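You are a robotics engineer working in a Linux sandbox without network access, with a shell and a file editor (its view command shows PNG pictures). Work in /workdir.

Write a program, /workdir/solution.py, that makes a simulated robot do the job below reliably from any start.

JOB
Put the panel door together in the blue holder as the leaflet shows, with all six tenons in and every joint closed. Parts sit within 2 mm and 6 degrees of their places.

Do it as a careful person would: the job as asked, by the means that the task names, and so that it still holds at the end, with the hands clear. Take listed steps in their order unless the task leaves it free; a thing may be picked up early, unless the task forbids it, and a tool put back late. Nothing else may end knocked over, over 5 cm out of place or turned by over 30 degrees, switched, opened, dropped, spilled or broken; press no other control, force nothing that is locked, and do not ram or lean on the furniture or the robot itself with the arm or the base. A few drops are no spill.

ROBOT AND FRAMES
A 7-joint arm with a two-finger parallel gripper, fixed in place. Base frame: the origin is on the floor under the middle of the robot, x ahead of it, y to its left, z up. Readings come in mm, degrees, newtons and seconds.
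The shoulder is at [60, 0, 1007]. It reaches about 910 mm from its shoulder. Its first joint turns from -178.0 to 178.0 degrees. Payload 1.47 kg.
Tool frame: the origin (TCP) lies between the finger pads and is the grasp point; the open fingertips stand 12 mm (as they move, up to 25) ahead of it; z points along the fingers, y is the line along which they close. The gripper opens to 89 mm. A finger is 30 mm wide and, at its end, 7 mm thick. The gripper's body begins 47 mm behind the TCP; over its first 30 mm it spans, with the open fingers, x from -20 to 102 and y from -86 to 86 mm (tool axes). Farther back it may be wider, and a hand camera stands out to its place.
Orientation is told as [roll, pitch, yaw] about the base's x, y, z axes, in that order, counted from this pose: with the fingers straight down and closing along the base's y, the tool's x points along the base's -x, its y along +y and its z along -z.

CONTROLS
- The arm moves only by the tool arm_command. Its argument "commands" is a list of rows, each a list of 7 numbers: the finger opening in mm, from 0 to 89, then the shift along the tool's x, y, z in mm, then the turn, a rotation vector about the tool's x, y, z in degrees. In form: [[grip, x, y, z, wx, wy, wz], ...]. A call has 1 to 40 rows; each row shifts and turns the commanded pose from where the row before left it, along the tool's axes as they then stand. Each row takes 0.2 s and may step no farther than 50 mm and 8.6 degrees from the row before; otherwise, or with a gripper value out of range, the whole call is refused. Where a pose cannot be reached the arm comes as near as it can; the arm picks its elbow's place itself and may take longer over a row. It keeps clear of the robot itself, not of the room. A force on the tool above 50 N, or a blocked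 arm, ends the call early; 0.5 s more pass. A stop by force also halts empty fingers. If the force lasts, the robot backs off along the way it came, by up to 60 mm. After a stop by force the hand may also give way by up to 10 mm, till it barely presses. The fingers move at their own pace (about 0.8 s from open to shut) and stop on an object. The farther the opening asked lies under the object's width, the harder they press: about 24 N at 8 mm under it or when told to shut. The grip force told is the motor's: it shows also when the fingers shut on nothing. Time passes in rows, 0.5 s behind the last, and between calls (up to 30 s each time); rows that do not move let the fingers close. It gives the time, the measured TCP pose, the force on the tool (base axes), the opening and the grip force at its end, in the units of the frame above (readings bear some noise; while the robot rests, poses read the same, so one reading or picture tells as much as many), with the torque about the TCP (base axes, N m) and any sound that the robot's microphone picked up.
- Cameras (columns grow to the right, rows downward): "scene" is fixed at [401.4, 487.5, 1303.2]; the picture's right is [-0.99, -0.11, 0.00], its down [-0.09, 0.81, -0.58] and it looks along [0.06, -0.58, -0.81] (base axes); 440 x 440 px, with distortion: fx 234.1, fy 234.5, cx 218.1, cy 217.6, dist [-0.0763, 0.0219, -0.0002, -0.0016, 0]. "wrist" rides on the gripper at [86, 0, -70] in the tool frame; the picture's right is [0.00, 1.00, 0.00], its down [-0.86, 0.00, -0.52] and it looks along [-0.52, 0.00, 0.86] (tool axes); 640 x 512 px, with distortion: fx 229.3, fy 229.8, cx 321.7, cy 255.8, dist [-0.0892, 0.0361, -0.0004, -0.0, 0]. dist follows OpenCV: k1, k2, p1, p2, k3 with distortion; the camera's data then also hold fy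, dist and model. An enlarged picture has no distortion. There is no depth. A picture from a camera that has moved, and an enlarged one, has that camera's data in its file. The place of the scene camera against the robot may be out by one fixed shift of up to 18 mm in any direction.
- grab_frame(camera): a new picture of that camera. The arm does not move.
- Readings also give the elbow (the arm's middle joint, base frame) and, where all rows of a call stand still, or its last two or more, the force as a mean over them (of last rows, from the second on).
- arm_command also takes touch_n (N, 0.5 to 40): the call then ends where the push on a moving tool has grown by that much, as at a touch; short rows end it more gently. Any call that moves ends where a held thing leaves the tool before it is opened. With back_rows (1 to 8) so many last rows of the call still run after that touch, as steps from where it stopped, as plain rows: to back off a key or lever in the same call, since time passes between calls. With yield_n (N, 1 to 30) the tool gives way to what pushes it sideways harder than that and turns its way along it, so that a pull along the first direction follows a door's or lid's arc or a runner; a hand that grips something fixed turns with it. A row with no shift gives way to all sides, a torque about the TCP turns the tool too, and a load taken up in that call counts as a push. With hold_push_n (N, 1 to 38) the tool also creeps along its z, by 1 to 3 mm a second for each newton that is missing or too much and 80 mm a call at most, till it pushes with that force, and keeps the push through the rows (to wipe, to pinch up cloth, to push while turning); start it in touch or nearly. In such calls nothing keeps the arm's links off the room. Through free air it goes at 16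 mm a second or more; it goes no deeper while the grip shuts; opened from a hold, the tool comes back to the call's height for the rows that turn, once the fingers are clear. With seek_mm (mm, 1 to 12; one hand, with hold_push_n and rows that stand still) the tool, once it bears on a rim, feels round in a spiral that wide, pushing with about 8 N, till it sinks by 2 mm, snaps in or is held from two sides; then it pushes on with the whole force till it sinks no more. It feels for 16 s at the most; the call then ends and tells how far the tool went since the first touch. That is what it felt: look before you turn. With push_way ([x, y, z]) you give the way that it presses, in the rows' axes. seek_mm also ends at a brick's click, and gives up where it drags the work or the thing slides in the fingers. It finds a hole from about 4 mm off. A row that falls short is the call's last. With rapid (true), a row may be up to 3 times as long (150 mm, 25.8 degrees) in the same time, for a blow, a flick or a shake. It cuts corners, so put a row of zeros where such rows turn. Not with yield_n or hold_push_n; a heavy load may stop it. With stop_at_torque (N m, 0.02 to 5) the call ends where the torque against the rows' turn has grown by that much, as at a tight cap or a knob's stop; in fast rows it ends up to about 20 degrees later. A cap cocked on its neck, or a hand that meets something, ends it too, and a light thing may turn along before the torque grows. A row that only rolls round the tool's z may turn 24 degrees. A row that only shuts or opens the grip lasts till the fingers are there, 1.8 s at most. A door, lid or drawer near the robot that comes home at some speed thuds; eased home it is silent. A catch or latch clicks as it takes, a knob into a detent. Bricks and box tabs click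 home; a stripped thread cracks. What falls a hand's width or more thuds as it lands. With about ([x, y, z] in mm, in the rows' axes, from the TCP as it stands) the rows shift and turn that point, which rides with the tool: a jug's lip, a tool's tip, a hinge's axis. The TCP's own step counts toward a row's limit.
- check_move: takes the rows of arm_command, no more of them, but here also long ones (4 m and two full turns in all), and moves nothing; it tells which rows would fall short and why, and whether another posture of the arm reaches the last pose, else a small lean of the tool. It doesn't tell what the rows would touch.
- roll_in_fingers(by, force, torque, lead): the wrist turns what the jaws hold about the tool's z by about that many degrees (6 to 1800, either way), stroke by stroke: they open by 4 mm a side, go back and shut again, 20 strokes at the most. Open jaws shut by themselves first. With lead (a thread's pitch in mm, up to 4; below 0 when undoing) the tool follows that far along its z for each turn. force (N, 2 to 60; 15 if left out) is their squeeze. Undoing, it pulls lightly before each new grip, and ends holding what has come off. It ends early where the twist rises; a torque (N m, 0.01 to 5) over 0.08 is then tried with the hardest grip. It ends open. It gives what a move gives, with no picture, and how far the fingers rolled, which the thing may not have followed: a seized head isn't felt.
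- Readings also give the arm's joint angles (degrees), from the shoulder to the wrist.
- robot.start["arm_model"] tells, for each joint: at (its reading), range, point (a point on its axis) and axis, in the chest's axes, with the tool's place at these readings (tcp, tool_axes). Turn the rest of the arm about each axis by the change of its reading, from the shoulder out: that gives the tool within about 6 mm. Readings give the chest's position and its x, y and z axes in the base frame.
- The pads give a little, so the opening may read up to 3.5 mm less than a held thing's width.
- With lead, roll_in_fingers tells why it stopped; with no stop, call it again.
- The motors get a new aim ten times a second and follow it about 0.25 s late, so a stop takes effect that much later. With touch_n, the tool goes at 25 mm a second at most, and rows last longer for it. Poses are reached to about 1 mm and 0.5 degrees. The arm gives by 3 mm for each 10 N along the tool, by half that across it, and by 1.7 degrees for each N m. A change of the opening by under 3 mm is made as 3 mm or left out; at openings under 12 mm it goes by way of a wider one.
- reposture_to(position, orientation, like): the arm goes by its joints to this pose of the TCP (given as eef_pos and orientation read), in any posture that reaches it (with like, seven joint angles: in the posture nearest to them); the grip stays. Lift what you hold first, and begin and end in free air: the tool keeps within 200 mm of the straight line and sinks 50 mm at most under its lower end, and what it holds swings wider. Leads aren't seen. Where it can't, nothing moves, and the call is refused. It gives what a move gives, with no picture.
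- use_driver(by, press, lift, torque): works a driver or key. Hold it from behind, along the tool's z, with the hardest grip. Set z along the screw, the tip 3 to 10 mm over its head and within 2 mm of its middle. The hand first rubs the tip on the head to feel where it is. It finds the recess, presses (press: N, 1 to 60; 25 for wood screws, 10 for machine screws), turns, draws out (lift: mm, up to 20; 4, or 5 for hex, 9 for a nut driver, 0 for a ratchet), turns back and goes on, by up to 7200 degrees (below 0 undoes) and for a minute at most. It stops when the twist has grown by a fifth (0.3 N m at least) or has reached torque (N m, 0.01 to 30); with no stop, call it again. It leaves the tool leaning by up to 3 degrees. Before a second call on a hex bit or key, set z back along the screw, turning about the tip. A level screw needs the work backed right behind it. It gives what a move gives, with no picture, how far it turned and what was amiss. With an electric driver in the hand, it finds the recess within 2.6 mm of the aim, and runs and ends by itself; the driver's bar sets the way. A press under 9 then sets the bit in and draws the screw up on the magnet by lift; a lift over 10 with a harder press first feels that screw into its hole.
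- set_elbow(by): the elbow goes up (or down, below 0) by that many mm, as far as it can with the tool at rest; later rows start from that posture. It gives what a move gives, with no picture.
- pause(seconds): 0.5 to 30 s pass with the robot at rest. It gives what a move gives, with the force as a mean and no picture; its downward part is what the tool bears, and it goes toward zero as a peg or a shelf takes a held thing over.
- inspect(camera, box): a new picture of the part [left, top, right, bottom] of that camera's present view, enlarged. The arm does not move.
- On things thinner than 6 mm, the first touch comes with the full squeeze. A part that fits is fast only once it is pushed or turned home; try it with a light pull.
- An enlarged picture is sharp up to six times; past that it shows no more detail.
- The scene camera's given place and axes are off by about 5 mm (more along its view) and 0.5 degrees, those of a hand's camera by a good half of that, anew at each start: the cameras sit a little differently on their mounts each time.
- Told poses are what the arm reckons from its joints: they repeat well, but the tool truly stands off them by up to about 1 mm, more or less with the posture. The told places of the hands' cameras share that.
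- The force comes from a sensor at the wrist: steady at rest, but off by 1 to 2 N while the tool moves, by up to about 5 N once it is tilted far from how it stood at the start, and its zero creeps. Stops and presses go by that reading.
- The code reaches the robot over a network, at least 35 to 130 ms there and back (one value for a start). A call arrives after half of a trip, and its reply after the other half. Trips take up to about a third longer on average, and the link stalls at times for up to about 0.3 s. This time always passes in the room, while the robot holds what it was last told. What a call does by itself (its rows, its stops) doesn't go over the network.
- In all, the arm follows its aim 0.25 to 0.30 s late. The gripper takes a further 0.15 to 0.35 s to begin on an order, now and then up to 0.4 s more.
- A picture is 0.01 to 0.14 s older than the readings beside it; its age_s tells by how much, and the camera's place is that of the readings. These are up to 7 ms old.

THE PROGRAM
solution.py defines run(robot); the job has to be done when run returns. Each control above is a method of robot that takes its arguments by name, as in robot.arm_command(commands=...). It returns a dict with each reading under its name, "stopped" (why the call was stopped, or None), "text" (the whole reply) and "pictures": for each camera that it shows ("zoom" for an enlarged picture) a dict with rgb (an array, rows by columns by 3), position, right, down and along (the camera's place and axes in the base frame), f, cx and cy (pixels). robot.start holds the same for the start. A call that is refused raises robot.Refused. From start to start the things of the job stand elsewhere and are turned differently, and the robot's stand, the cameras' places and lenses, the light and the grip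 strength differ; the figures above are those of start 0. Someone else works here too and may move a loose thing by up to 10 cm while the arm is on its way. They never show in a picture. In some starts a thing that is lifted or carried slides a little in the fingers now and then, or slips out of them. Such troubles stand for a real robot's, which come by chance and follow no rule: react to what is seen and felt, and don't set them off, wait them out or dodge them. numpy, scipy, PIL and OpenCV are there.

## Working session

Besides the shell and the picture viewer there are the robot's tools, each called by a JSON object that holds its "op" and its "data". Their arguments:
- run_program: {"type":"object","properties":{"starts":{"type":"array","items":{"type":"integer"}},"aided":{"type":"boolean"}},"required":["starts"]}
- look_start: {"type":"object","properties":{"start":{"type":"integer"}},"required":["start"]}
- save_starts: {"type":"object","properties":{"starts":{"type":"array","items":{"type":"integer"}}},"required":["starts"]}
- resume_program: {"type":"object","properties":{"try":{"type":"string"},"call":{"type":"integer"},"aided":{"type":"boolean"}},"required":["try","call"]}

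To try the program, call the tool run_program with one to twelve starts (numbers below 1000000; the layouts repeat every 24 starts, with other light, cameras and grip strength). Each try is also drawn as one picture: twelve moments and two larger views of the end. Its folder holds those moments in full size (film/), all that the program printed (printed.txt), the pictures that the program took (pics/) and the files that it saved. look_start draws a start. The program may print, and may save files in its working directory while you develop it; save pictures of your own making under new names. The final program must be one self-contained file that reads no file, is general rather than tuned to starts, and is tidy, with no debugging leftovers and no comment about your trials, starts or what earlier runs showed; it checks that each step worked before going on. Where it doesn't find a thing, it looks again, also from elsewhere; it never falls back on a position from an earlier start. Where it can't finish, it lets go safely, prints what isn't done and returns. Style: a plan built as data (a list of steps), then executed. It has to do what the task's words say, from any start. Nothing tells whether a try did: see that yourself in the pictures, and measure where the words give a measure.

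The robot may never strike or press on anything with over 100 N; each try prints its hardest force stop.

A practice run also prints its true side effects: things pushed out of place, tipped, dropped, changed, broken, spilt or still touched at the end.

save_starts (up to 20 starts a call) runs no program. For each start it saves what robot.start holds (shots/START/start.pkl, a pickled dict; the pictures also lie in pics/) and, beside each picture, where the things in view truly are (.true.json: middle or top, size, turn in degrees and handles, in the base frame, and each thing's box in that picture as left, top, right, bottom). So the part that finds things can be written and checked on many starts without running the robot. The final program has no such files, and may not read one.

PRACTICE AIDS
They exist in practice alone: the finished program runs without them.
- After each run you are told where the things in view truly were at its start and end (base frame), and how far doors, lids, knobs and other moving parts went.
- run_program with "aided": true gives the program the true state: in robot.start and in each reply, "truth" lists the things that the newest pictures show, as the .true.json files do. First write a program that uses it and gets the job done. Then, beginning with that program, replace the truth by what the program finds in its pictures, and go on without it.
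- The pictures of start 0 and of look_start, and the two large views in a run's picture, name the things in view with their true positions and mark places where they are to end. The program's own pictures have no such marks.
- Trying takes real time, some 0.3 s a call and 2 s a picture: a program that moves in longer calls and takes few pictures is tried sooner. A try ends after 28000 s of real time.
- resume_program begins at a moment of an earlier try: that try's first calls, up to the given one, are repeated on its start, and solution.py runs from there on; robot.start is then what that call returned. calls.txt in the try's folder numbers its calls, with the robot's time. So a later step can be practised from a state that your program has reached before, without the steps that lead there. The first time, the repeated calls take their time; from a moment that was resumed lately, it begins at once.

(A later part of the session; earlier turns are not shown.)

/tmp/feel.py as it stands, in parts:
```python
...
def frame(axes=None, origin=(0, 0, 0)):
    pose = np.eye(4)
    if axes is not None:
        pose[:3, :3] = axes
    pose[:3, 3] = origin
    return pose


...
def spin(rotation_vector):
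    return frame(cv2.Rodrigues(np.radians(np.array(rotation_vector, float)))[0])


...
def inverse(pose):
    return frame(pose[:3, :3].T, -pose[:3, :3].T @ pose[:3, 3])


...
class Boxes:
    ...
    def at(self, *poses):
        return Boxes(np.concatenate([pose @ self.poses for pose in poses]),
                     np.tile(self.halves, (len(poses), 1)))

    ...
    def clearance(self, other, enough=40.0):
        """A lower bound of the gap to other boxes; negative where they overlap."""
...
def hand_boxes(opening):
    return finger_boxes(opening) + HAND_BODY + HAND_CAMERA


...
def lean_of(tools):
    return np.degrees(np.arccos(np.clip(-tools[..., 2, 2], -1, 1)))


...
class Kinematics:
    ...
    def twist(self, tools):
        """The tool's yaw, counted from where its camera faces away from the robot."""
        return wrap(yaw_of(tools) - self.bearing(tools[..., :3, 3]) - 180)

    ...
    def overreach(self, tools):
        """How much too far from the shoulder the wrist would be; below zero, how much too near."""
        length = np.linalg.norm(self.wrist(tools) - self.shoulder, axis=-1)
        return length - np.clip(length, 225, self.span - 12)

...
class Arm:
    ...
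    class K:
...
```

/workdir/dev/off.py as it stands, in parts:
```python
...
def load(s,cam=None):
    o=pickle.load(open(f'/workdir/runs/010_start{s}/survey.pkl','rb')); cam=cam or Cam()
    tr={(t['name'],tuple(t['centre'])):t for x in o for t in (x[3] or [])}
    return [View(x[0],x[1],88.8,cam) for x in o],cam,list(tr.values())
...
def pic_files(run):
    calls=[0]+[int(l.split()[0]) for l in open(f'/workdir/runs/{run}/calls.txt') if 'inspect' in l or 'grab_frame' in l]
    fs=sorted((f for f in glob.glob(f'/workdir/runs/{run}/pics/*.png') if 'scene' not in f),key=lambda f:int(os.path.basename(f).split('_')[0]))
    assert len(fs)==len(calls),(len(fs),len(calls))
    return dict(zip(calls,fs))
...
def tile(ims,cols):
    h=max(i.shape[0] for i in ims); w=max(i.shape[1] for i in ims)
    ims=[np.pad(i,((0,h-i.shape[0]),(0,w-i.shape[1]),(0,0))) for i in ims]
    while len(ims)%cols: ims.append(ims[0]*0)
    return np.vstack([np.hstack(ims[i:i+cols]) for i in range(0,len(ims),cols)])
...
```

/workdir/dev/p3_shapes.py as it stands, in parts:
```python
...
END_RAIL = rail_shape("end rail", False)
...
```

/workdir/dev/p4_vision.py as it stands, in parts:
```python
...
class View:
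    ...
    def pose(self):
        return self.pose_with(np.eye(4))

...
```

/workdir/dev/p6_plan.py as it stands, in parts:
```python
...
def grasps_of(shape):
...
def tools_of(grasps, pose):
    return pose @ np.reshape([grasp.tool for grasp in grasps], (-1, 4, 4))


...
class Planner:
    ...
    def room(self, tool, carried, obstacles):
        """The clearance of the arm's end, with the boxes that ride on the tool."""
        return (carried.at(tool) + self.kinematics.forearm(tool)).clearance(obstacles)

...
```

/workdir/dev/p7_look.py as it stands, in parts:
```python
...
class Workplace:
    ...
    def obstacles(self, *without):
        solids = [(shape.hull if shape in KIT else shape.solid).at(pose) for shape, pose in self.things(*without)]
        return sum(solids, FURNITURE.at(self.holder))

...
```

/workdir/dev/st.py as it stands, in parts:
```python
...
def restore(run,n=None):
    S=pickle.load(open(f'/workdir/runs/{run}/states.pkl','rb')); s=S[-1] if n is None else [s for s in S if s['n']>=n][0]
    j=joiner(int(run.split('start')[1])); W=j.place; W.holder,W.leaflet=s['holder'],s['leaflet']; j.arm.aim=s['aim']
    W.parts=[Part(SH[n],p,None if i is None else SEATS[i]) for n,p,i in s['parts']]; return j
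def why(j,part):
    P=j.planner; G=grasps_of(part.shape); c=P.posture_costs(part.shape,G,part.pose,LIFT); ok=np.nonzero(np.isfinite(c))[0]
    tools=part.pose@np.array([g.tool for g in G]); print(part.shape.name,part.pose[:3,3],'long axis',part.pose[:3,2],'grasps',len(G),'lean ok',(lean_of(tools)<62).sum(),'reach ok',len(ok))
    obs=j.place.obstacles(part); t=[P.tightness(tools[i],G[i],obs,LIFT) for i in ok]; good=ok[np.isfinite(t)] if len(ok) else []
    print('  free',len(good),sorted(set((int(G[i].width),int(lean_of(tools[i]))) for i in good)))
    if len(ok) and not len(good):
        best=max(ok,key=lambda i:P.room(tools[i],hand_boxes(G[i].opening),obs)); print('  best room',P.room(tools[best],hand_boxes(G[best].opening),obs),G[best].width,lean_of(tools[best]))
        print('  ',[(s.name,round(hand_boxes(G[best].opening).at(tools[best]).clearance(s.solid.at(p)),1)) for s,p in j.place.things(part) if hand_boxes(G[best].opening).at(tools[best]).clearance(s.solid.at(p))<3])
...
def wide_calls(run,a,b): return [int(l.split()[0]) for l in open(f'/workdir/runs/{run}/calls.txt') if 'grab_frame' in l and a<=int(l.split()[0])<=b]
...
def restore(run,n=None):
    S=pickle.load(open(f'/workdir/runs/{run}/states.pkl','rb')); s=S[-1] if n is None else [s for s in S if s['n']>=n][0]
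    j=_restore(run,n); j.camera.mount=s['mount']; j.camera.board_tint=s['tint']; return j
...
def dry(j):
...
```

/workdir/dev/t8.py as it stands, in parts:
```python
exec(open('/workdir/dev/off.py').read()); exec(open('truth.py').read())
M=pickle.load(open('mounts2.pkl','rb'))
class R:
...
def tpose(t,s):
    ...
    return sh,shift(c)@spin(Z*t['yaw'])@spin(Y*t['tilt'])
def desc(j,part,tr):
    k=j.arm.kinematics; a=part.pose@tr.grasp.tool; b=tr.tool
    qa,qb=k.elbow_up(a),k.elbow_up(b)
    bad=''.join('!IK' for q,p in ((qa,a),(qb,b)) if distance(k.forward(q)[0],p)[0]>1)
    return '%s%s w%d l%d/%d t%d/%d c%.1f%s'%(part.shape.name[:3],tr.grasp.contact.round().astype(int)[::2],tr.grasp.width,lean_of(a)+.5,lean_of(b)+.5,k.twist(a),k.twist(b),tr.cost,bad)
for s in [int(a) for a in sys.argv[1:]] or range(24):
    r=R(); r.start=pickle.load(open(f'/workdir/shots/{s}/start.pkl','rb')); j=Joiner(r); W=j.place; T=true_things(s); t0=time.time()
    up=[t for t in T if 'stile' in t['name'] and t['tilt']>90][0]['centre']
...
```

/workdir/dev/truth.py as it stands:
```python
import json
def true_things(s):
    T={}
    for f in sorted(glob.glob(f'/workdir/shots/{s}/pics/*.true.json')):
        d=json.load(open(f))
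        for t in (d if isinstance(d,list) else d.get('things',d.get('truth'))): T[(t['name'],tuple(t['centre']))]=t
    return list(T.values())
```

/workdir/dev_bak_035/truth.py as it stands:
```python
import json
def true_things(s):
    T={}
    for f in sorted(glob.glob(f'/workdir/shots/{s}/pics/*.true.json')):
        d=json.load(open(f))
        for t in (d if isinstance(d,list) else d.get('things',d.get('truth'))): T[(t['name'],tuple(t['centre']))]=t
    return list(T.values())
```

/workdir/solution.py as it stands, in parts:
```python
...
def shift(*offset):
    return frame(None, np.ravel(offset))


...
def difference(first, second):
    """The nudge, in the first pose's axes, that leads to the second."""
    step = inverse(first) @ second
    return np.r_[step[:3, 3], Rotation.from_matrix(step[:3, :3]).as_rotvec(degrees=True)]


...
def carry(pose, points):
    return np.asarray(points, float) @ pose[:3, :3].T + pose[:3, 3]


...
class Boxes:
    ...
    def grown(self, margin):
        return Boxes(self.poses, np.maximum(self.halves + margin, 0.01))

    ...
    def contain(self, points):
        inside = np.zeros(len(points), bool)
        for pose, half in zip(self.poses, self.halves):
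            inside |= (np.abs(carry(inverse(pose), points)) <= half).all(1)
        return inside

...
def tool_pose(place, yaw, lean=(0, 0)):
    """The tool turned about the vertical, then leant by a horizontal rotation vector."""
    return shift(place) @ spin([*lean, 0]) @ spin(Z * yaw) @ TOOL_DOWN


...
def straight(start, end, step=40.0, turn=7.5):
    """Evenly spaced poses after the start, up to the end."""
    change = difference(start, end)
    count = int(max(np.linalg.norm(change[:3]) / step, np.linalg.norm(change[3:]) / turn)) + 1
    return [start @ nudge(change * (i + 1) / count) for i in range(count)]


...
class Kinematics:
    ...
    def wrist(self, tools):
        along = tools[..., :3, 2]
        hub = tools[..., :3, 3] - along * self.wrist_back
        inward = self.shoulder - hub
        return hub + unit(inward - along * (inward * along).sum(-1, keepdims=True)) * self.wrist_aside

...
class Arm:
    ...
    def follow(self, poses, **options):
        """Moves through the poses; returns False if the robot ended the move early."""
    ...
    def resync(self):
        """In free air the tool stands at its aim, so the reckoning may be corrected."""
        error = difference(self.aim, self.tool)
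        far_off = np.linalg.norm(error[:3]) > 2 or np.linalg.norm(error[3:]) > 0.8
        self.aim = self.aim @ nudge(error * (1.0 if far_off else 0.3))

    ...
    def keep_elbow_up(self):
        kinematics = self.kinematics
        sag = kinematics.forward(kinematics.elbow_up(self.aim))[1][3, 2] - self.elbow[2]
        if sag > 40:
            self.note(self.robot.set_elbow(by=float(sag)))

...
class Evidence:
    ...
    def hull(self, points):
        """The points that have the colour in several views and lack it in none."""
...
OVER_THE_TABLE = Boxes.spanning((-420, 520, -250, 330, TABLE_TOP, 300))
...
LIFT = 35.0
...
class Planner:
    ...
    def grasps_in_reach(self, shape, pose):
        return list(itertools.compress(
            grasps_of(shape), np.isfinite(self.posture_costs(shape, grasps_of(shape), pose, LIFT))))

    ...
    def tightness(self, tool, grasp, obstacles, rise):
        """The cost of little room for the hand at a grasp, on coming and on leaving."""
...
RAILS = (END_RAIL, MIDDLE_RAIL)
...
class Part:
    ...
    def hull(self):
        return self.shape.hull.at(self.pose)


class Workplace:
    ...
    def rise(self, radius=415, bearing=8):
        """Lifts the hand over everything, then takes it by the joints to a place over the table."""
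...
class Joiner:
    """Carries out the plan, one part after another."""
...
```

```bash
cd /workdir; ls runs | tail -20; cat runs/036_start1008/printed.txt; cat runs/036_start1014/printed.txt; ls runs/036_start1008 runs/036_start1008/film; tail -5 runs/036_start1008/calls.txt | cut -c1-200; cat dev/off.py
```

```text
035_start150
035_start152
035_start163
035_start169
036_start1008
036_start1009
036_start1010
036_start1011
036_start1012
036_start1013
036_start1014
036_start1015
036_start1016
036_start1017
036_start1018
036_start1019
037_start1008
037_start1010
037_start1013
037_start1014
Setback: the arm was stopped on its way (stopped in row 8: the held thing left the tool; the commanded pose is now the measured one).
Setback: the panel slipped out of the fingers.
Setback: no panel can be taken as it lies.
Setback: no panel can be taken as it lies.
Setback: no panel can be taken as it lies.
Setback: no panel can be taken as it lies.
Setback: no panel can be taken as it lies.
Setback: no panel can be taken as it lies.
Setback: no panel can be taken as it lies.
Not done: two panels down the grooves.
Not done: three tenons into the rails.
Not done: upper stile onto the tenons.
Not done: closing the joints.
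Setback: the end rail has been moved.
Setback: no end rail can be taken as it lies.
Setback: no end rail can be taken as it lies.
Setback: no end rail can be taken as it lies.
Setback: no end rail can be taken as it lies.
Setback: no end rail can be taken as it lies.
Setback: no end rail can be taken as it lies.
Setback: no end rail can be taken as it lies.
Setback: no end rail can be taken as it lies.
Not done: three rails onto the tenons, grooves inward.
Not done: two panels down the grooves.
Not done: three tenons into the rails.
Not done: upper stile onto the tenons.
Not done: closing the joints.
runs/036_start1008:
calls.txt
film
film.png
pics
printed.txt
solution.py

runs/036_start1008/film:
00_0s.png
01_27s.png
02_89s.png
03_123s.png
04_157s.png
05_232s.png
06_291s.png
07_410s.png
08_508s.png
09_646s.png
10_965s.png
11_1041s.png
416 1006.5 s arm_command
417 1006.6 s grab_frame
418 1009.0 s arm_command
419 1009.1 s grab_frame
420 1041.3 s arm_command
"""offline helpers"""
import pickle,sys,time,glob,os
for f in sorted(glob.glob('/workdir/dev/p[0-9]_*.py')):
    exec(compile(open(f).read(),f,'exec'))
np.set_printoptions(precision=2,suppress=True,linewidth=170)
class Cam:
    def __init__(s): s.mount=np.eye(4)
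def load(s,cam=None):
    o=pickle.load(open(f'/workdir/runs/010_start{s}/survey.pkl','rb')); cam=cam or Cam()
    tr={(t['name'],tuple(t['centre'])):t for x in o for t in (x[3] or [])}
    return [View(x[0],x[1],88.8,cam) for x in o],cam,list(tr.values())
def draw(view,items,scale=1,gamma=0.7,screens=Boxes()):
    im=(255*(view.rgb[:,:,::-1]/255.)**gamma).astype(np.uint8)
    im=cv2.resize(im,None,fx=scale,fy=scale,interpolation=cv2.INTER_CUBIC)
    for shape,pose in items:
        _,px,_=edge_points(shape,pose,view,screens,600)
        for u in (px+0.5)*scale-0.5: cv2.circle(im,tuple(np.rint(u*16).astype(int).tolist()),12,(0,255,0),-1,cv2.LINE_AA,4)
    return im
def rectify(view,pose,x0,x1,y0,y1,res):
    xs=np.arange(x0,x1,1/res); ys=np.arange(y1,y0,-1/res)
    P=np.stack([*np.meshgrid(xs,ys),np.zeros((len(ys),len(xs)))],-1)
    im=sample(view.rgb,view.project(carry(pose,P)))
    return (255*(im[:,:,::-1]/255.)**0.7).astype(np.uint8)
def ruler(im,x0,y1,res,step=10):
    im=im.copy(); h,w=im.shape[:2]
    for x in np.arange(np.ceil(x0/step)*step,x0+w/res,step):
        u=int(round((x-x0)*res)); cv2.line(im,(u,0),(u,h),(0,0,255) if x%(5*step) else (0,255,255),1) if x%(5*step)==0 else cv2.line(im,(u,0),(u,8),(0,0,255),1)
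        if x%(5*step)==0: cv2.putText(im,'%d'%x,(u+2,20),0,0.45,(0,255,255))
    for y in np.arange(np.floor(y1/step)*step,y1-h/res,-step):
        v=int(round((y1-y)*res)); cv2.line(im,(0,v),(w if y%(5*step)==0 else 8,v),(0,255,255),1)
        if y%(5*step)==0: cv2.putText(im,'%d'%y,(10,v-2),0,0.45,(0,255,255))
    return im
def edge_offsets(shape,cases,reach=4,minlen=0,thresh=0.0):
    """cases: (pose, views, screens). Prints per-edge least-squares offsets in the shape's frame."""
    acc={}
    for pose,views,screens in cases:
        for v in views:
            loc,px,n,own=edge_points(shape,pose,v,screens,1500)
            if len(loc)<4: continue
            J=np.stack([((v.project(carry(pose,loc+0.01*a))-px)*n).sum(1)/0.01 for a in np.eye(3)],1)
            pl,cl=edge_candidates(v,px,n,reach,1)
            for j,p,c,o in zip(J,pl[:,0],cl[:,0],own):
                if c>0.3: acc.setdefault(o,[]).append((*j,p))
    for o in sorted(acc):
        A=np.array(acc[o]); w=np.ones(len(A))
        if len(A)<12 or np.linalg.norm(shape.edges[o,1]-shape.edges[o,0])<minlen: continue
        for it in range(8):
            x=np.linalg.solve((A[:,:3].T*w)@A[:,:3]+1.0*np.eye(3),(A[:,:3].T*w)@A[:,3]); r=A[:,3]-A[:,:3]@x; w=1/(1+(r/0.6)**2)
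        if np.abs(x).max()>=thresh: print(shape.edges[o,0],shape.edges[o,1],'off',x,'n',len(A),'mad %.2f'%np.median(np.abs(r)))
def merged(*shapes):
    m=Shape('m',np.concatenate([s.edges for s in shapes]),[(0,1,0,1,0,1)]); m.solid=sum((s.solid for s in shapes[1:]),shapes[0].solid); return m
import json
def run_fits(run):
    F=pickle.load(open(f'/workdir/runs/{run}/fits.pkl','rb'))
    for f in F: f['run']=run
    return F
@cache
def pic_files(run):
    calls=[0]+[int(l.split()[0]) for l in open(f'/workdir/runs/{run}/calls.txt') if 'inspect' in l or 'grab_frame' in l]
    fs=sorted((f for f in glob.glob(f'/workdir/runs/{run}/pics/*.png') if 'scene' not in f),key=lambda f:int(os.path.basename(f).split('_')[0]))
    assert len(fs)==len(calls),(len(fs),len(calls))
    return dict(zip(calls,fs))
def run_view(run,meta,tool,opening,cam):
    pic=dict(meta); pic['rgb']=cv2.imread(pic_files(run)[meta.get('call',0)])[:,:,::-1].copy()
    return View(pic,tool,opening,cam)
def unpack_fit(f):
    cam=Cam(); cam.mount=f['mount']; cam.board_tint=f['tint']
    views=[run_view(f['run'],*v,cam) for v in f['views']]
    shape=Shape(f['name'],f['edges'],Boxes(*f['solid']),{s.name:s.colour for s in KIT}.get(f['name']))
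    return shape,views,Boxes(*f['screens'])
def tile(ims,cols):
    h=max(i.shape[0] for i in ims); w=max(i.shape[1] for i in ims)
    ims=[np.pad(i,((0,h-i.shape[0]),(0,w-i.shape[1]),(0,0))) for i in ims]
    while len(ims)%cols: ims.append(ims[0]*0)
    return np.vstack([np.hstack(ims[i:i+cols]) for i in range(0,len(ims),cols)])
def show_fits(F,calls,out,cols=2,scale=1,which=-1):
    ims=[]
    for c in calls:
        f=[f for f in F if f['n']==c][0]; shape,views,screens=unpack_fit(f)
        im=draw(views[which],[(shape,f['result'])],scale,screens=screens); cv2.putText(im,'%d %s'%(c,f['who']),(5,15),0,0.5,(0,255,255)); ims.append(im)
    cv2.imwrite(out,tile(ims,cols))
```

```bash
cd /workdir/dev; export PYTHONPATH=.:$PYTHONPATH; cat > u1.py <<'E'
from st import *
S=pickle.load(open('/workdir/runs/037_start1014/states.pkl','rb'))
for s in S[:12]: print(s['n'],[(n,i) for n,p,i in s['parts'] if i is not None])
j=restore('037_start1014',S[0]['n'])
print(j.place.holder, j.arm.kinematics.shoulder, j.arm.kinematics.span, j.arm.kinematics.wrist_back, j.arm.kinematics.wrist_aside)
for p in j.place.parts: print(p.shape.name,p.pose[:3,3],p.pose[2,:3],p.pose[:3,2])
E
python u1.py
```

```text
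44 []
77 [('stile', 0)]
97 [('stile', 0), ('tenon', 2)]
118 [('stile', 0), ('tenon', 2), ('tenon', 3)]
145 [('stile', 0), ('tenon', 2), ('tenon', 3)]
165 [('stile', 0), ('tenon', 2), ('tenon', 3), ('tenon', 1)]
186 [('stile', 0), ('tenon', 2), ('tenon', 3), ('tenon', 1), ('middle rail', 5)]
205 [('stile', 0), ('tenon', 2), ('tenon', 3), ('tenon', 1), ('middle rail', 5)]
229 [('stile', 0), ('tenon', 2), ('tenon', 3), ('tenon', 1), ('middle rail', 5), ('end rail', 6)]
254 [('stile', 0), ('tenon', 2), ('tenon', 3), ('tenon', 1), ('middle rail', 5), ('end rail', 6), ('end rail', 4)]
286 [('stile', 0), ('tenon', 2), ('tenon', 3), ('tenon', 1), ('middle rail', 5), ('end rail', 6), ('end rail', 4), ('panel', 8)]
318 [('stile', 0), ('tenon', 2), ('tenon', 3), ('tenon', 1), ('middle rail', 5), ('end rail', 6), ('end rail', 4), ('panel', 8), ('panel', 7)]
[[  0.     1.    -0.   655.8 ]
 [ -1.     0.    -0.    30.5 ]
 [ -0.     0.     1.   759.15]
 [  0.     0.     0.     1.  ]] [  60.1     0.08 1007.1 ] 648.9350563497559 246.72055998728956 76.01565859876385
tenon [525.22 264.35 767.03] [-0.  0.  1.] [-0. -0.  1.]
tenon [525.18 314.73 766.73] [-0.  0.  1.] [-0. -0.  1.]
tenon [525.05 364.79 766.6 ] [-0.  0.  1.] [-0. -0.  1.]
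tenon [470.06 264.02 767.05] [0. 0. 1.] [-0.  0.  1.]
tenon [470.11 314.31 767.09] [-0.  0.  1.] [-0. -0.  1.]
tenon [469.67 364.19 766.95] [0. 0. 1.] [-0.  0.  1.]
panel [ 633.04 -269.83  819.46] [0.   0.04 1.  ] [-0.04  0.    1.  ]
panel [ 533.16 -270.04  819.55] [0.   0.04 1.  ] [-0.04  0.    1.  ]
stile [485.63  30.24 769.15] [ 0.  0. -1.] [ 0.  0. -1.]
stile [560.6   30.29 769.15] [-0.  0.  1.] [0. 0. 1.]
end rail [481.65 457.71 802.65] [-0. -0. -1.] [ 0.  0. -1.]
end rail [831.73 314.37 750.15] [-0.  1.  0.] [ 1.   -0.01  0.  ]
middle rail [755.8  381.   811.65] [ 0. -0.  1.] [-0. -0.  1.]
```

View /workdir/runs/036_start1014/film.png

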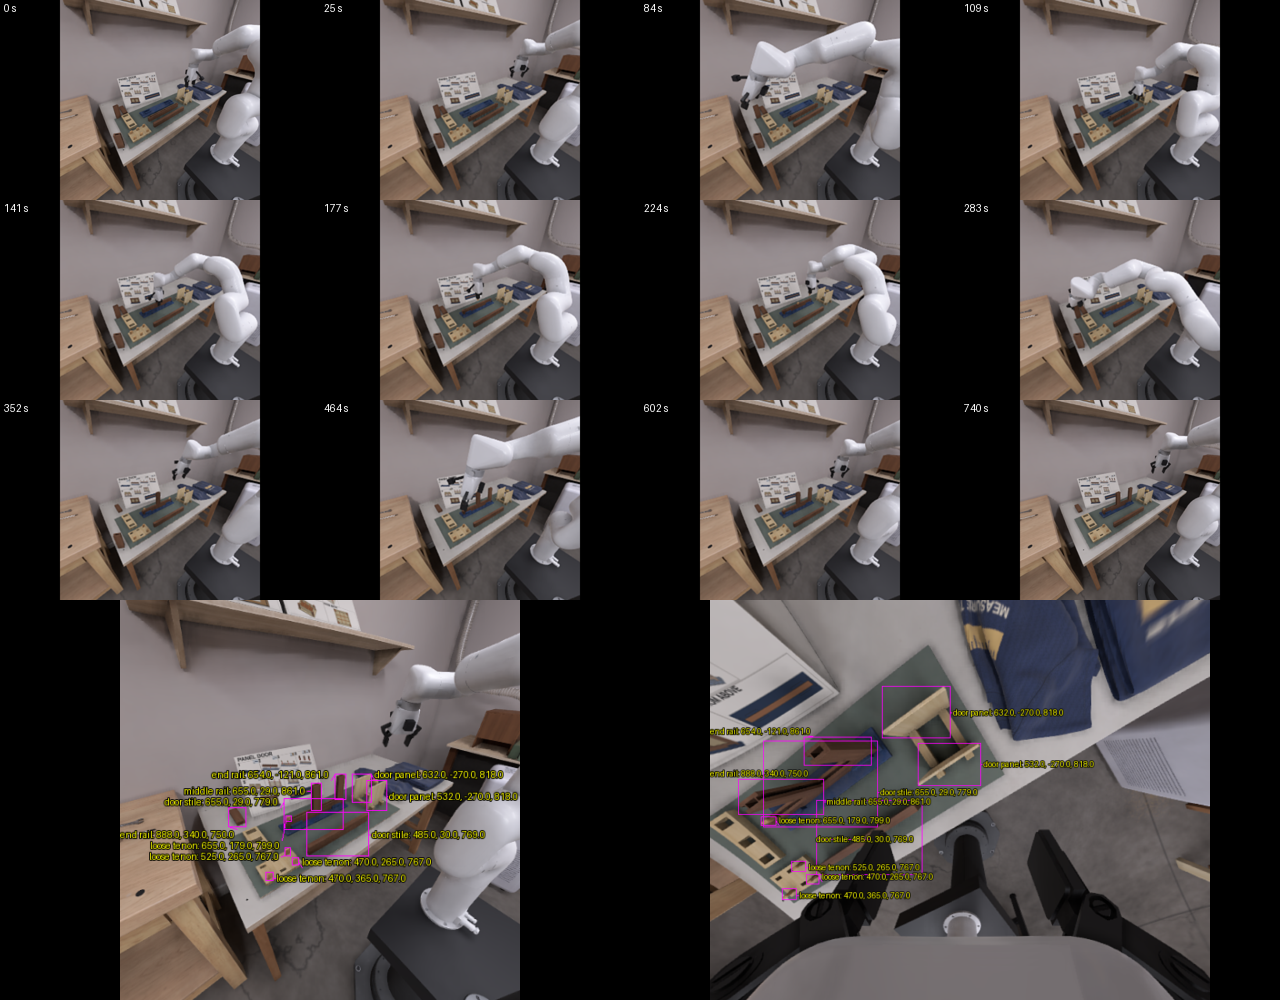

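```bash
cd /workdir/dev; export PYTHONPATH=.:$PYTHONPATH; cat > u1.py <<'E'
from st import *
j=restore('037_start1014',229); W=j.place
print(W.leaflet, inverse(W.holder)@W.leaflet)
for p in W.parts: print(p.shape.name,p.pose[:3,3],p.seat and p.seat.pose[:3,3])
j0=restore('037_start1014',44); base=[p for p in j0.place.parts if p.shape is END_RAIL and p.pose[2,3]<760][0].pose
r=[p for p in W.parts if p.shape is END_RAIL and not p.seat][0]
for yaw in (0,10,-10,20,-20,45,90):
    r.pose=frame((spin(Z*yaw)@base)[:3,:3],(888,340,750)); print('yaw',yaw); why(j,r); dry(j)
E
python u1.py; grep -n "888" /workdir/runs/036_start1014/*.txt | head
```

```text
[[ -0.1    0.99   0.   820.13]
 [ -0.99  -0.1    0.    73.96]
 [  0.    -0.     1.   740.16]
 [  0.     0.     0.     1.  ]] [[  0.99   0.11  -0.   -42.84]
 [ -0.11   0.99   0.   164.49]
 [  0.    -0.     1.   -18.99]
 [  0.     0.     0.     1.  ]]
tenon [525.22 264.35 767.03] None
tenon [469.67 364.19 766.95] None
panel [ 633.04 -269.83  819.46] None
panel [ 533.16 -270.04  819.55] None
stile [485.63  30.24 769.15] None
end rail [481.65 457.71 802.65] None
stile [655.15  28.59 778.96] [ 0.  0. 20.]
tenon [655.47  28.96 799.06] [ 0.   0.  39.5]
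tenon [ 656.03 -120.04  798.75] [150.    0.   39.5]
tenon [524.41 314.73 767.64] None
tenon [655.24 178.52 799.04] [-150.     0.    39.5]
middle rail [655.44  29.31 861.62] [  0.    0.  102.5]
end rail [ 655.83 -121.51  861.7 ] [150.    0.  102.5]
yaw 0
end rail [888. 340. 750.] long axis [ 1.   -0.01  0.  ] grasps 3212 lean ok 594 reach ok 4
  free 0 []
  best room -16.96895457943676 40.0 60.00151374542417
   [('racks', np.float64(-17.0)), ('parts board', np.float64(2.0))]
   no end rail can be taken as it lies 5s
yaw 10
end rail [888. 340. 750.] long axis [0.99 0.17 0.  ] grasps 3212 lean ok 594 reach ok 6
  free 1 [(40, 45)]
  PARK end rail 40.0 45.0 45.0 [555.95  -9.88 811.65] [-0. -0. -1.] 7.1
yaw -10
end rail [888. 340. 750.] long axis [ 0.98 -0.18  0.  ] grasps 3212 lean ok 594 reach ok 1
  free 0 []
  best room -10.960823781734575 40.0 60.00151374542417
   [('racks', np.float64(-11.0)), ('parts board', np.float64(2.0))]
   no end rail can be taken as it lies 5s
yaw 20
end rail [888. 340. 750.] long axis [0.94 0.34 0.  ] grasps 3212 lean ok 594 reach ok 7
  free 1 [(40, 45)]
  PARK end rail 40.0 45.0 45.0 [555.95  -9.88 811.65] [-0. -0. -1.] 7.4
yaw -20
end rail [888. 340. 750.] long axis [ 0.94 -0.35  0.  ] grasps 3212 lean ok 594 reach ok 0
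  free 0 []
   no end rail can be taken as it lies 5s
yaw 45
end rail [888. 340. 750.] long axis [0.71 0.7  0.  ] grasps 3212 lean ok 594 reach ok 5
  free 0 []
  best room -15.993574226439385 40.0 45.00151374542483
   [('leaflet', np.float64(-16.0))]
   no end rail can be taken as it lies 3s
yaw 90
end rail [888. 340. 750.] long axis [0.01 1.   0.  ] grasps 3212 lean ok 594 reach ok 0
  free 0 []
   no end rail can be taken as it lies 3s
```

```bash
cd /workdir/dev; export PYTHONPATH=.:$PYTHONPATH; cat > u1.py <<'E'
from st import *
j=restore('037_start1014',229); W=j.place; P=j.planner; K=j.arm.kinematics
j0=restore('037_start1014',44); base=[p for p in j0.place.parts if p.shape is END_RAIL and p.pose[2,3]<760][0].pose
r=[p for p in W.parts if p.shape is END_RAIL and not p.seat][0]
r.pose=frame(base[:3,:3],(888,340,750)); G=grasps_of(END_RAIL); T=tools_of(G,r.pose); obs=W.obstacles(r)
tips = T[:, 2, 3] + T[:, 2, 2] * 24 - np.abs(T[:, 2, 0]) * 15
ov=K.overreach(T)
for i in np.argsort(ov):
    if lean_of(T[i])<70 and tips[i]>739 and abs(K.twist(T[i]))<135 and ov[i]<16:
        print(G[i].width,'lean %.0f'%lean_of(T[i]),T[i,:3,3],'ov %.1f tips %.1f'%(ov[i],tips[i]),G[i].firm,'%.1f'%G[i].cost,'room %.1f'%P.room(T[i],hand_boxes(G[i].opening)+hand_boxes(G[i].width),obs),'hand %.1f'%hand_boxes(G[i].opening).at(T[i]).clearance(obs))
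E
python u1.py
```

```text
40.0 lean 60 [827.96 340.34 765.03] ov 0.0 tips 740.0 True 2.7 room -19.5 hand -19.5
40.0 lean 60 [825.36 340.36 766.53] ov 0.0 tips 741.5 True 3.0 room -18.0 hand -18.0
40.0 lean 60 [839.36 340.28 766.53] ov 0.0 tips 741.5 True 2.6 room -17.0 hand -17.0
40.0 lean 45 [824.98 340.36 767.02] ov 0.0 tips 739.4 True 2.9 room -0.8 hand 0.3
40.0 lean 60 [841.96 340.26 765.03] ov 0.0 tips 740.0 True 2.4 room -17.0 hand -17.0
40.0 lean 45 [832.74 340.31 771.26] ov 0.3 tips 743.7 True 3.1 room 3.5 hand 4.5
40.0 lean 45 [834.86 340.3  769.14] ov 2.5 tips 741.6 True 2.7 room 1.4 hand 2.4
40.0 lean 45 [836.98 340.29 767.02] ov 4.7 tips 739.4 True 2.6 room -0.8 hand 0.3
40.0 lean 45 [846.74 340.24 771.26] ov 12.5 tips 743.7 True 3.0 room 3.5 hand 4.5
40.0 lean 45 [848.86 340.22 769.14] ov 14.7 tips 741.6 True 2.7 room 1.4 hand 2.4
```

```bash
cd /workdir/dev; export PYTHONPATH=.:$PYTHONPATH; cat p[0-9]_*.py > ../solution.py; cat >> ../solution.py <<'E'


def run(robot):
    j = Joiner(robot); a = j.arm; K = a.kinematics
    j.place.rise(415, 20)
    for lean, lb, z in ((45, 0, 900), (56, 24, 900), (30, 24, 930), (0, 0, 1000)):
        def pose(r): return tool_pose(K.shoulder*(1,1,0)+carry(spin(Z*24),(r,0,z)), 180+lb, carry(spin(Z*lb), -Y*lean)[:2])
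        def slack(p): return K.span-np.linalg.norm(K.wrist(p)-K.shoulder)
        rs = np.arange(500, 1000, 0.25); S = np.array([slack(pose(r)) for r in rs])
        a.follow(straight(a.aim, pose(rs[np.argmin(abs(S-60))]))); a.keep_elbow_up()
        for s in (20, 12, 8, 5, 3, 1, -2):
            p = pose(rs[np.argmin(abs(S-s))])
            ok = a.follow(straight(a.aim, p, 10)+[p]*2, touch_n=5)
            print(lean, 'slack', s, ok, a.stopped, np.round(difference(p, a.tool), 2), np.round(a.joints), np.round(a.force, 1))
        a.follow(straight(a.aim, pose(rs[np.argmin(abs(S-80))]))); a.resync()
E
cat > u2.py <<'E'
exec(open('/workdir/dev/off.py').read()); exec(open('truth.py').read())
src=open('t8.py').read(); exec(src[src.index("M=pickle"):src.index("def desc")])
for s in [int(a) for a in sys.argv[1:]]:
    r=R(); r.start=pickle.load(open(f'/workdir/shots/{s}/start.pkl','rb')); j=Joiner(r); W=j.place; T=true_things(s); P=j.planner
    up=[t for t in T if 'stile' in t['name'] and t['tilt']>90][0]['centre']
    W.holder=shift(up[0]+170,up[1],759)@spin(Z*-90); W.leaflet=M[s][2] if s in M else W.holder@shift(-40,150,-19)
    W.parts=[Part(*tpose(t,s)) for t in T if any(k in t['name'] for k in ('stile','tenon','panel','rail'))]
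    out=[]
    for p in W.parts:
        if p.shape in RAILS:
            obs=W.obstacles(p); n=bad=0
            for d in (50,75,100):
                for a in range(0,360,30):
                    q=shift(carry(spin(Z*a),X*d))@p.pose
                    if p.shape.hull.grown(-1).at(q).clearance(obs)<0 or not OVER_THE_TABLE.at(W.holder).contain(q[None,:3,3])[0]: continue
                    n+=1; bad+=not any(P.tightness(q@g.tool,g,obs,LIFT)<np.inf for g in P.grasps_in_reach(p.shape,q))
            out.append('%s %s d%.0f %d/%d'%('lying' if abs(p.pose[2,2])<.5 else 'up',p.pose[:2,3].round(),np.linalg.norm(p.pose[:3,3]-j.arm.kinematics.shoulder),bad,n))
    print(s,W.holder[:2,3],' | '.join(out),flush=True)
E
nproc; (seq 0 23 | xargs -P 4 -n 6 python u2.py > /tmp/u2.txt 2>&1 &)
```

```text
2
```

{"op": "run_program", "data": {"starts": [14]}}

```text
start 14: the program ran to its end; ended at 65 s after 40 calls; force stops 0; side effects: none; picture: runs/038_start14/film.png
truly, at the start (base frame, mm): door stile middle [560.0, 30.0, 769.0], turned -90.0 degrees; door stile middle [485.0, 30.0, 769.0], turned -90.0 degrees; end rail middle [729.0, 119.0, 811.0], turned -145.0 degrees; middle rail middle [648.0, 399.0, 811.0], turned 4.0 degrees; end rail middle [640.0, 266.0, 811.0], turned -176.0 degrees; loose tenon middle [470.0, 365.0, 767.0], turned -90.0 degrees; loose tenon middle [470.0, 315.0, 767.0], turned -90.0 degrees; loose tenon middle [470.0, 265.0, 767.0], turned -90.0 degrees; loose tenon middle [525.0, 365.0, 767.0], turned -90.0 degrees; loose tenon middle [525.0, 315.0, 767.0], turned -90.0 degrees; loose tenon middle [525.0, 265.0, 767.0], turned -90.0 degrees; door panel middle [532.0, -270.0, 818.0], turned -90.0 degrees; door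 panel middle [632.0, -270.0, 818.0], turned -90.0 degrees; door parts board middle [595.0, 30.0, 755.0], turned -90.0 degrees
truly, at the end (base frame, mm): door stile middle [560.0, 30.0, 769.0], turned -90.0 degrees; door stile middle [485.0, 30.0, 769.0], turned -90.0 degrees; end rail middle [729.0, 119.0, 811.0], turned -145.0 degrees; middle rail middle [648.0, 399.0, 811.0], turned 4.0 degrees; end rail middle [640.0, 266.0, 811.0], turned -176.0 degrees; loose tenon middle [470.0, 365.0, 767.0], turned -90.0 degrees; loose tenon middle [470.0, 315.0, 767.0], turned -90.0 degrees; loose tenon middle [470.0, 265.0, 767.0], turned -90.0 degrees; loose tenon middle [525.0, 365.0, 767.0], turned -90.0 degrees; loose tenon middle [525.0, 315.0, 767.0], turned -90.0 degrees; loose tenon middle [525.0, 265.0, 767.0], turned -90.0 degrees; door panel middle [532.0, -270.0, 818.0], turned -90.0 degrees; door panel middle [632.0, -270.0, 818.0], turned -90.0 degrees; door parts board middle [595.0, 30.0, 755.0], turned -90.0 degrees; door holder middle [655.0, 30.0, 763.0], turned -90.0 degrees; door leaflet middle [909.0, 9.0, 873.0], turned -84.0 degrees
[ 28.  78.  -2.  21. -26.  42.  42.] [ 0.4 -0.1  0.4]
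56 slack 20 False None [-12.31  -0.83 -18.78 -16.22  -9.38  13.1 ] [  31.   85.  132.   -4. -156.   50.   33.] [0.3 0.1 0.1]
56 slack 12 True None [ 1.22 -0.49  2.53  0.02 -0.3   0.06] [  24.   93.  135.    4. -138.   34.    4.] [0.1 0.2 0.1]
56 slack 8 True None [ 1.33 -0.39  2.33  0.02 -0.4   0.06] [  22.   94.  134.    9. -139.   36.    6.] [0.5 0.1 0.3]
56 slack 5 True None [ 1.09 -0.85  2.69  0.02 -0.4   0.06] [  19.   97.  133.   15. -141.   38.    9.] [ 0.5 -0.1  0.3]
56 slack 3 True None [ 0.71 -0.94  1.77  0.02 -0.3   0.06] [  16.   99.  134.   22. -144.   41.   11.] [0.4 0.2 0.2]
56 slack 1 True None [-0.44 -1.71  0.41  0.05 -0.2   0.17] [  18.   99.  138.   19. -147.   40.   10.] [ 0.3 -0.1  0.1]
56 slack -2 True None [-1.32 -2.28 -1.78 -0.13  0.1   0.22] [  18.  102.  152.   24. -159.   43.    8.] [0.4 0.  0.4]
30 slack 20 False None [43.25 -0.89 58.11  0.09 24.8   0.16] [  27.   89.  135.   -3. -135.   34.    1.] [0.4 0.2 0. ]
30 slack 12 False None [35.42 -0.82 52.55  0.06 23.4   0.11] [  27.   89.  135.   -3. -135.   35.    1.] [0.4 0.  0.2]
30 slack 8 True None [ 2.01 -1.83  1.51  0.1  -0.1   0.17] [  22.   83.  132.    8. -133.   73.    4.] [0.2 0.  0.1]
30 slack 5 True None [ 1.82 -1.52  1.63  0.1  -0.1   0.17] [  19.   85.  132.   14. -133.   75.    6.] [ 0.2 -0.1  0.2]
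30 slack 3 True None [ 1.74 -1.1   1.12  0.1   0.    0.17] [  15.   88.  132.   23. -133.   77.    9.] [ 0.3 -0.1  0. ]
30 slack 1 True None [ 0.05 -0.55  1.53  0.1   0.1   0.17] [  16.   88.  133.   22. -135.   77.    8.] [0.2 0.  0.1]
30 slack -2 True None [-1.3  -0.22  0.86  0.3   0.6   0.34] [  16.   88.  133.   22. -134.   76.    8.] [ 0.1 -0.1  0.4]
0 slack 20 True None [-0.33  0.2   0.2   0.1  -0.   -0.1 ] [ 12.  43.  23.  52. -16.  88.  30.] [ 0.1  0.1 -0.1]
0 slack 12 True None [-0.52  0.06  0.2   0.1  -0.   -0.1 ] [ 14.  47.  22.  45. -16.  90.  30.] [0.  0.2 0. ]
0 slack 8 True None [-0.3   0.39 -0.3   0.1  -0.   -0.1 ] [ 15.  49.  22.  41. -16.  92.  30.] [ 0.1  0.  -0.1]
0 slack 5 True None [-0.37  0.01  0.3   0.1  -0.   -0.1 ] [ 16.  51.  22.  38. -17.  93.  29.] [ 0.   0.2 -0.1]
0 slack 3 True None [-0.33 -0.07 -0.1   0.1  -0.   -0.1 ] [ 17.  53.  21.  34. -17.  95.  29.] [ 0.4  0.1 -0.1]
0 slack 1 True None [-0.26  0.04  0.1   0.1  -0.   -0.1 ] [ 18.  55.  21.  30. -17.  96.  28.] [0.3 0.  0.1]
0 slack -2 True None [-1.82  1.46  0.9   0.1  -0.1  -0.1 ] [ 20.  60.  20.  21. -17. 100.  27.] [0.4 0.3 0. ]
```

```bash
cat /workdir/runs/038_start14/printed.txt | head -9; sleep 100; cat /tmp/u2.txt
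```

```text
45 slack 20 True None [-0.   -0.44  0.28  0.07  0.   -0.07] [ 29.  62.  -4.  50. -32.  31.  50.] [ 0.3  0.3 -0.1]
45 slack 12 True None [-0.22 -0.29 -0.08  0.07  0.   -0.07] [ 28.  66.  -3.  44. -31.  33.  48.] [ 0.3 -0.1  0.2]
45 slack 8 True None [-0.28 -0.26  0.15  0.07  0.   -0.07] [ 28.  68.  -3.  39. -30.  35.  47.] [ 0.4  0.  -0.1]
45 slack 5 True None [-0.59  0.56 -0.45  0.07  0.   -0.07] [ 28.  70.  -2.  37. -30.  36.  46.] [0.3 0.1 0. ]
45 slack 3 True None [-0.26  0.28 -0.26  0.07  0.   -0.07] [ 28.  72.  -2.  33. -29.  38.  45.] [0.4 0.  0.3]
45 slack 1 True None [-0.13  0.09 -0.13  0.07  0.   -0.07] [ 28.  74.  -2.  28. -28.  40.  44.] [0.3 0.2 0.4]
45 slack -2 True None [-1.93  0.61 -1.36 -0.04  0.1   0.14] [ 28.  78.  -2.  21. -26.  42.  42.] [ 0.4 -0.1  0.4]
56 slack 20 False None [-12.31  -0.83 -18.78 -16.22  -9.38  13.1 ] [  31.   85.  132.   -4. -156.   50.   33.] [0.3 0.1 0.1]
56 slack 12 True None [ 1.22 -0.49  2.53  0.02 -0.3   0.06] [  24.   93.  135.    4. -138.   34.    4.] [0.1 0.2 0.1]
6 [655.  30.] up [482. 457.] d655 0/1 | up [756. 380.] d817 0/18 | lying [832. 313.] d872 12/12
0 [705.  80.] up [783. 205.] d777 2/13 | up [733. 318.] d770 0/13 | up [746. 457.] d847 6/14
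12 [605.  30.] up [518. 383.] d628 0/10 | up [635. 270.] d664 0/16 | up [614. 410.] d716 0/10
7 [655.  80.] up [425. 498.] d650 0/3 | up [712. 298.] d743 0/13 | lying [850. 340.] d897 14/14
13 [555. 130.] up [435. 557.] d702 0/0 | up [545. 501.] d724 0/11 | up [613. 356.] d686 0/14
8 [705.  80.] up [787. 130.] d764 0/14 | up [752. 318.] d786 0/15 | up [738. 437.] d830 1/16
1 [705.  80.] up [644. 448.] d762 1/11 | up [750. 438.] d840 5/15 | up [870. 351.] d908 9/9
18 [655. -20.] up [733.  70.] d705 0/15 | up [751. 214.] d750 1/16 | lying [846. 339.] d891 10/17
14 [655.  30.] up [729. 119.] d707 0/15 | up [648. 399.] d737 0/17 | up [640. 266.] d667 0/12
2 [555. -20.] up [638.   6.] d610 0/17 | up [645. 218.] d654 0/12 | up [531. 336.] d611 0/13
19 [605.  80.] up [682. 223.] d689 0/17 | up [736. 441.] d833 3/18 | up [652. 435.] d760 1/16
3 [605.  30.] up [561. 450.] d704 0/4 | up [724. 386.] d795 1/17 | up [670. 417.] d764 0/8
15 [555. -20.] up [455. 396.] d595 0/6 | up [589. 213.] d603 0/12 | up [684. 251.] d703 2/15
9 [655. -20.] up [590. 201.] d600 0/9 | up [687. 360.] d749 3/11 | up [744. 333.] d786 0/19
20 [605.  30.] up [561. 262.] d598 0/7 | lying [793. 413.] d877 4/14 | up [631. 266.] d660 0/11
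16 [555. 130.] up [331. 348.] d483 0/11 | up [601. 495.] d759 0/13 | up [686. 465.] d806 3/17
4 [555. 180.] up [338. 372.] d504 0/9 | up [639. 432.] d748 0/18 | up [530. 401.] d648 0/8
10 [555. 130.] up [468. 357.] d576 0/7 | up [601. 368.] d683 0/14 | up [630. 476.] d768 0/22
21 [555. 130.] up [473. 365.] d585 0/9 | up [620. 480.] d763 0/22 | up [634. 344.] d697 0/18
11 [655. 130.] up [445. 317.] d536 0/9 | up [646. 492.] d790 0/14 | up [645. 354.] d711 0/9
17 [655. -20.] up [724. 402.] d803 0/3 | up [735. 202.] d731 0/16 | up [626. 204.] d633 0/7
5 [605.  80.] up [550. 325.] d620 0/10 | lying [797. 430.] d891 18/18 | up [699. 316.] d739 0/22
22 [555.  80.] up [474. 445.] d638 0/12 | up [644. 259.] d668 1/14 | up [637. 321.] d689 0/14
23 [605. 180.] up [695. 235.] d705 0/14 | up [667. 549.] d842 10/18 | up [585. 535.] d775 0/11
```

```bash
cd /workdir/dev; export PYTHONPATH=.:$PYTHONPATH; cat > u3.py <<'E'
from st import *
run='036_start1008'
F=pic_files(run); calls=wide_calls(run,395,420); print(calls)
ims=[(255*(cv2.imread(F[c])/255.)**0.7).astype(np.uint8) for c in calls[-6:]]
cv2.imwrite('/tmp/m.png',tile([cv2.resize(i[40:400,100:540],None,fx=1.3,fy=1.3) for i in ims],3))
E
python u3.py; grep -n "" /workdir/runs/036_start1008/calls.txt | sed -n '300,345p' | awk '{printf "%s %s %s; ", $1,$2,$4}'
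```

```text
[395, 397, 399, 401, 403, 409, 411, 413, 415, 417, 419]
300:300 608.4 arm_command; 301:301 608.5 grab_frame; 302:302 610.9 arm_command; 303:303 611.0 grab_frame; 304:304 613.4 arm_command; 305:305 613.5 grab_frame; 306:306 616.0 arm_command; 307:307 616.0 grab_frame; 308:308 646.1 arm_command; 309:309 646.1 grab_frame; 310:310 648.4 arm_command; 311:311 648.5 grab_frame; 312:312 650.9 arm_command; 313:313 651.0 grab_frame; 314:314 653.4 arm_command; 315:315 653.5 grab_frame; 316:316 655.7 arm_command; 317:317 655.8 grab_frame; 318:318 658.3 arm_command; 319:319 658.3 grab_frame; 320:320 664.1 arm_command; 321:321 664.2 inspect; 322:322 666.6 arm_command; 323:323 666.7 inspect; 324:324 673.8 arm_command; 325:325 673.8 inspect; 326:326 676.1 arm_command; 327:327 676.2 inspect; 328:328 680.2 arm_command; 329:329 680.3 inspect; 330:330 682.5 arm_command; 331:331 682.6 inspect; 332:332 715.0 arm_command; 333:333 715.0 inspect; 334:334 717.5 arm_command; 335:335 717.6 inspect; 336:336 723.5 arm_command; 337:337 723.5 inspect; 338:338 741.1 arm_command; 339:339 741.2 grab_frame; 340:340 743.7 arm_command; 341:341 743.8 grab_frame; 342:342 746.2 arm_command; 343:343 746.3 grab_frame; 344:344 748.7 arm_command; 345:345 748.8 grab_frame; 
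```

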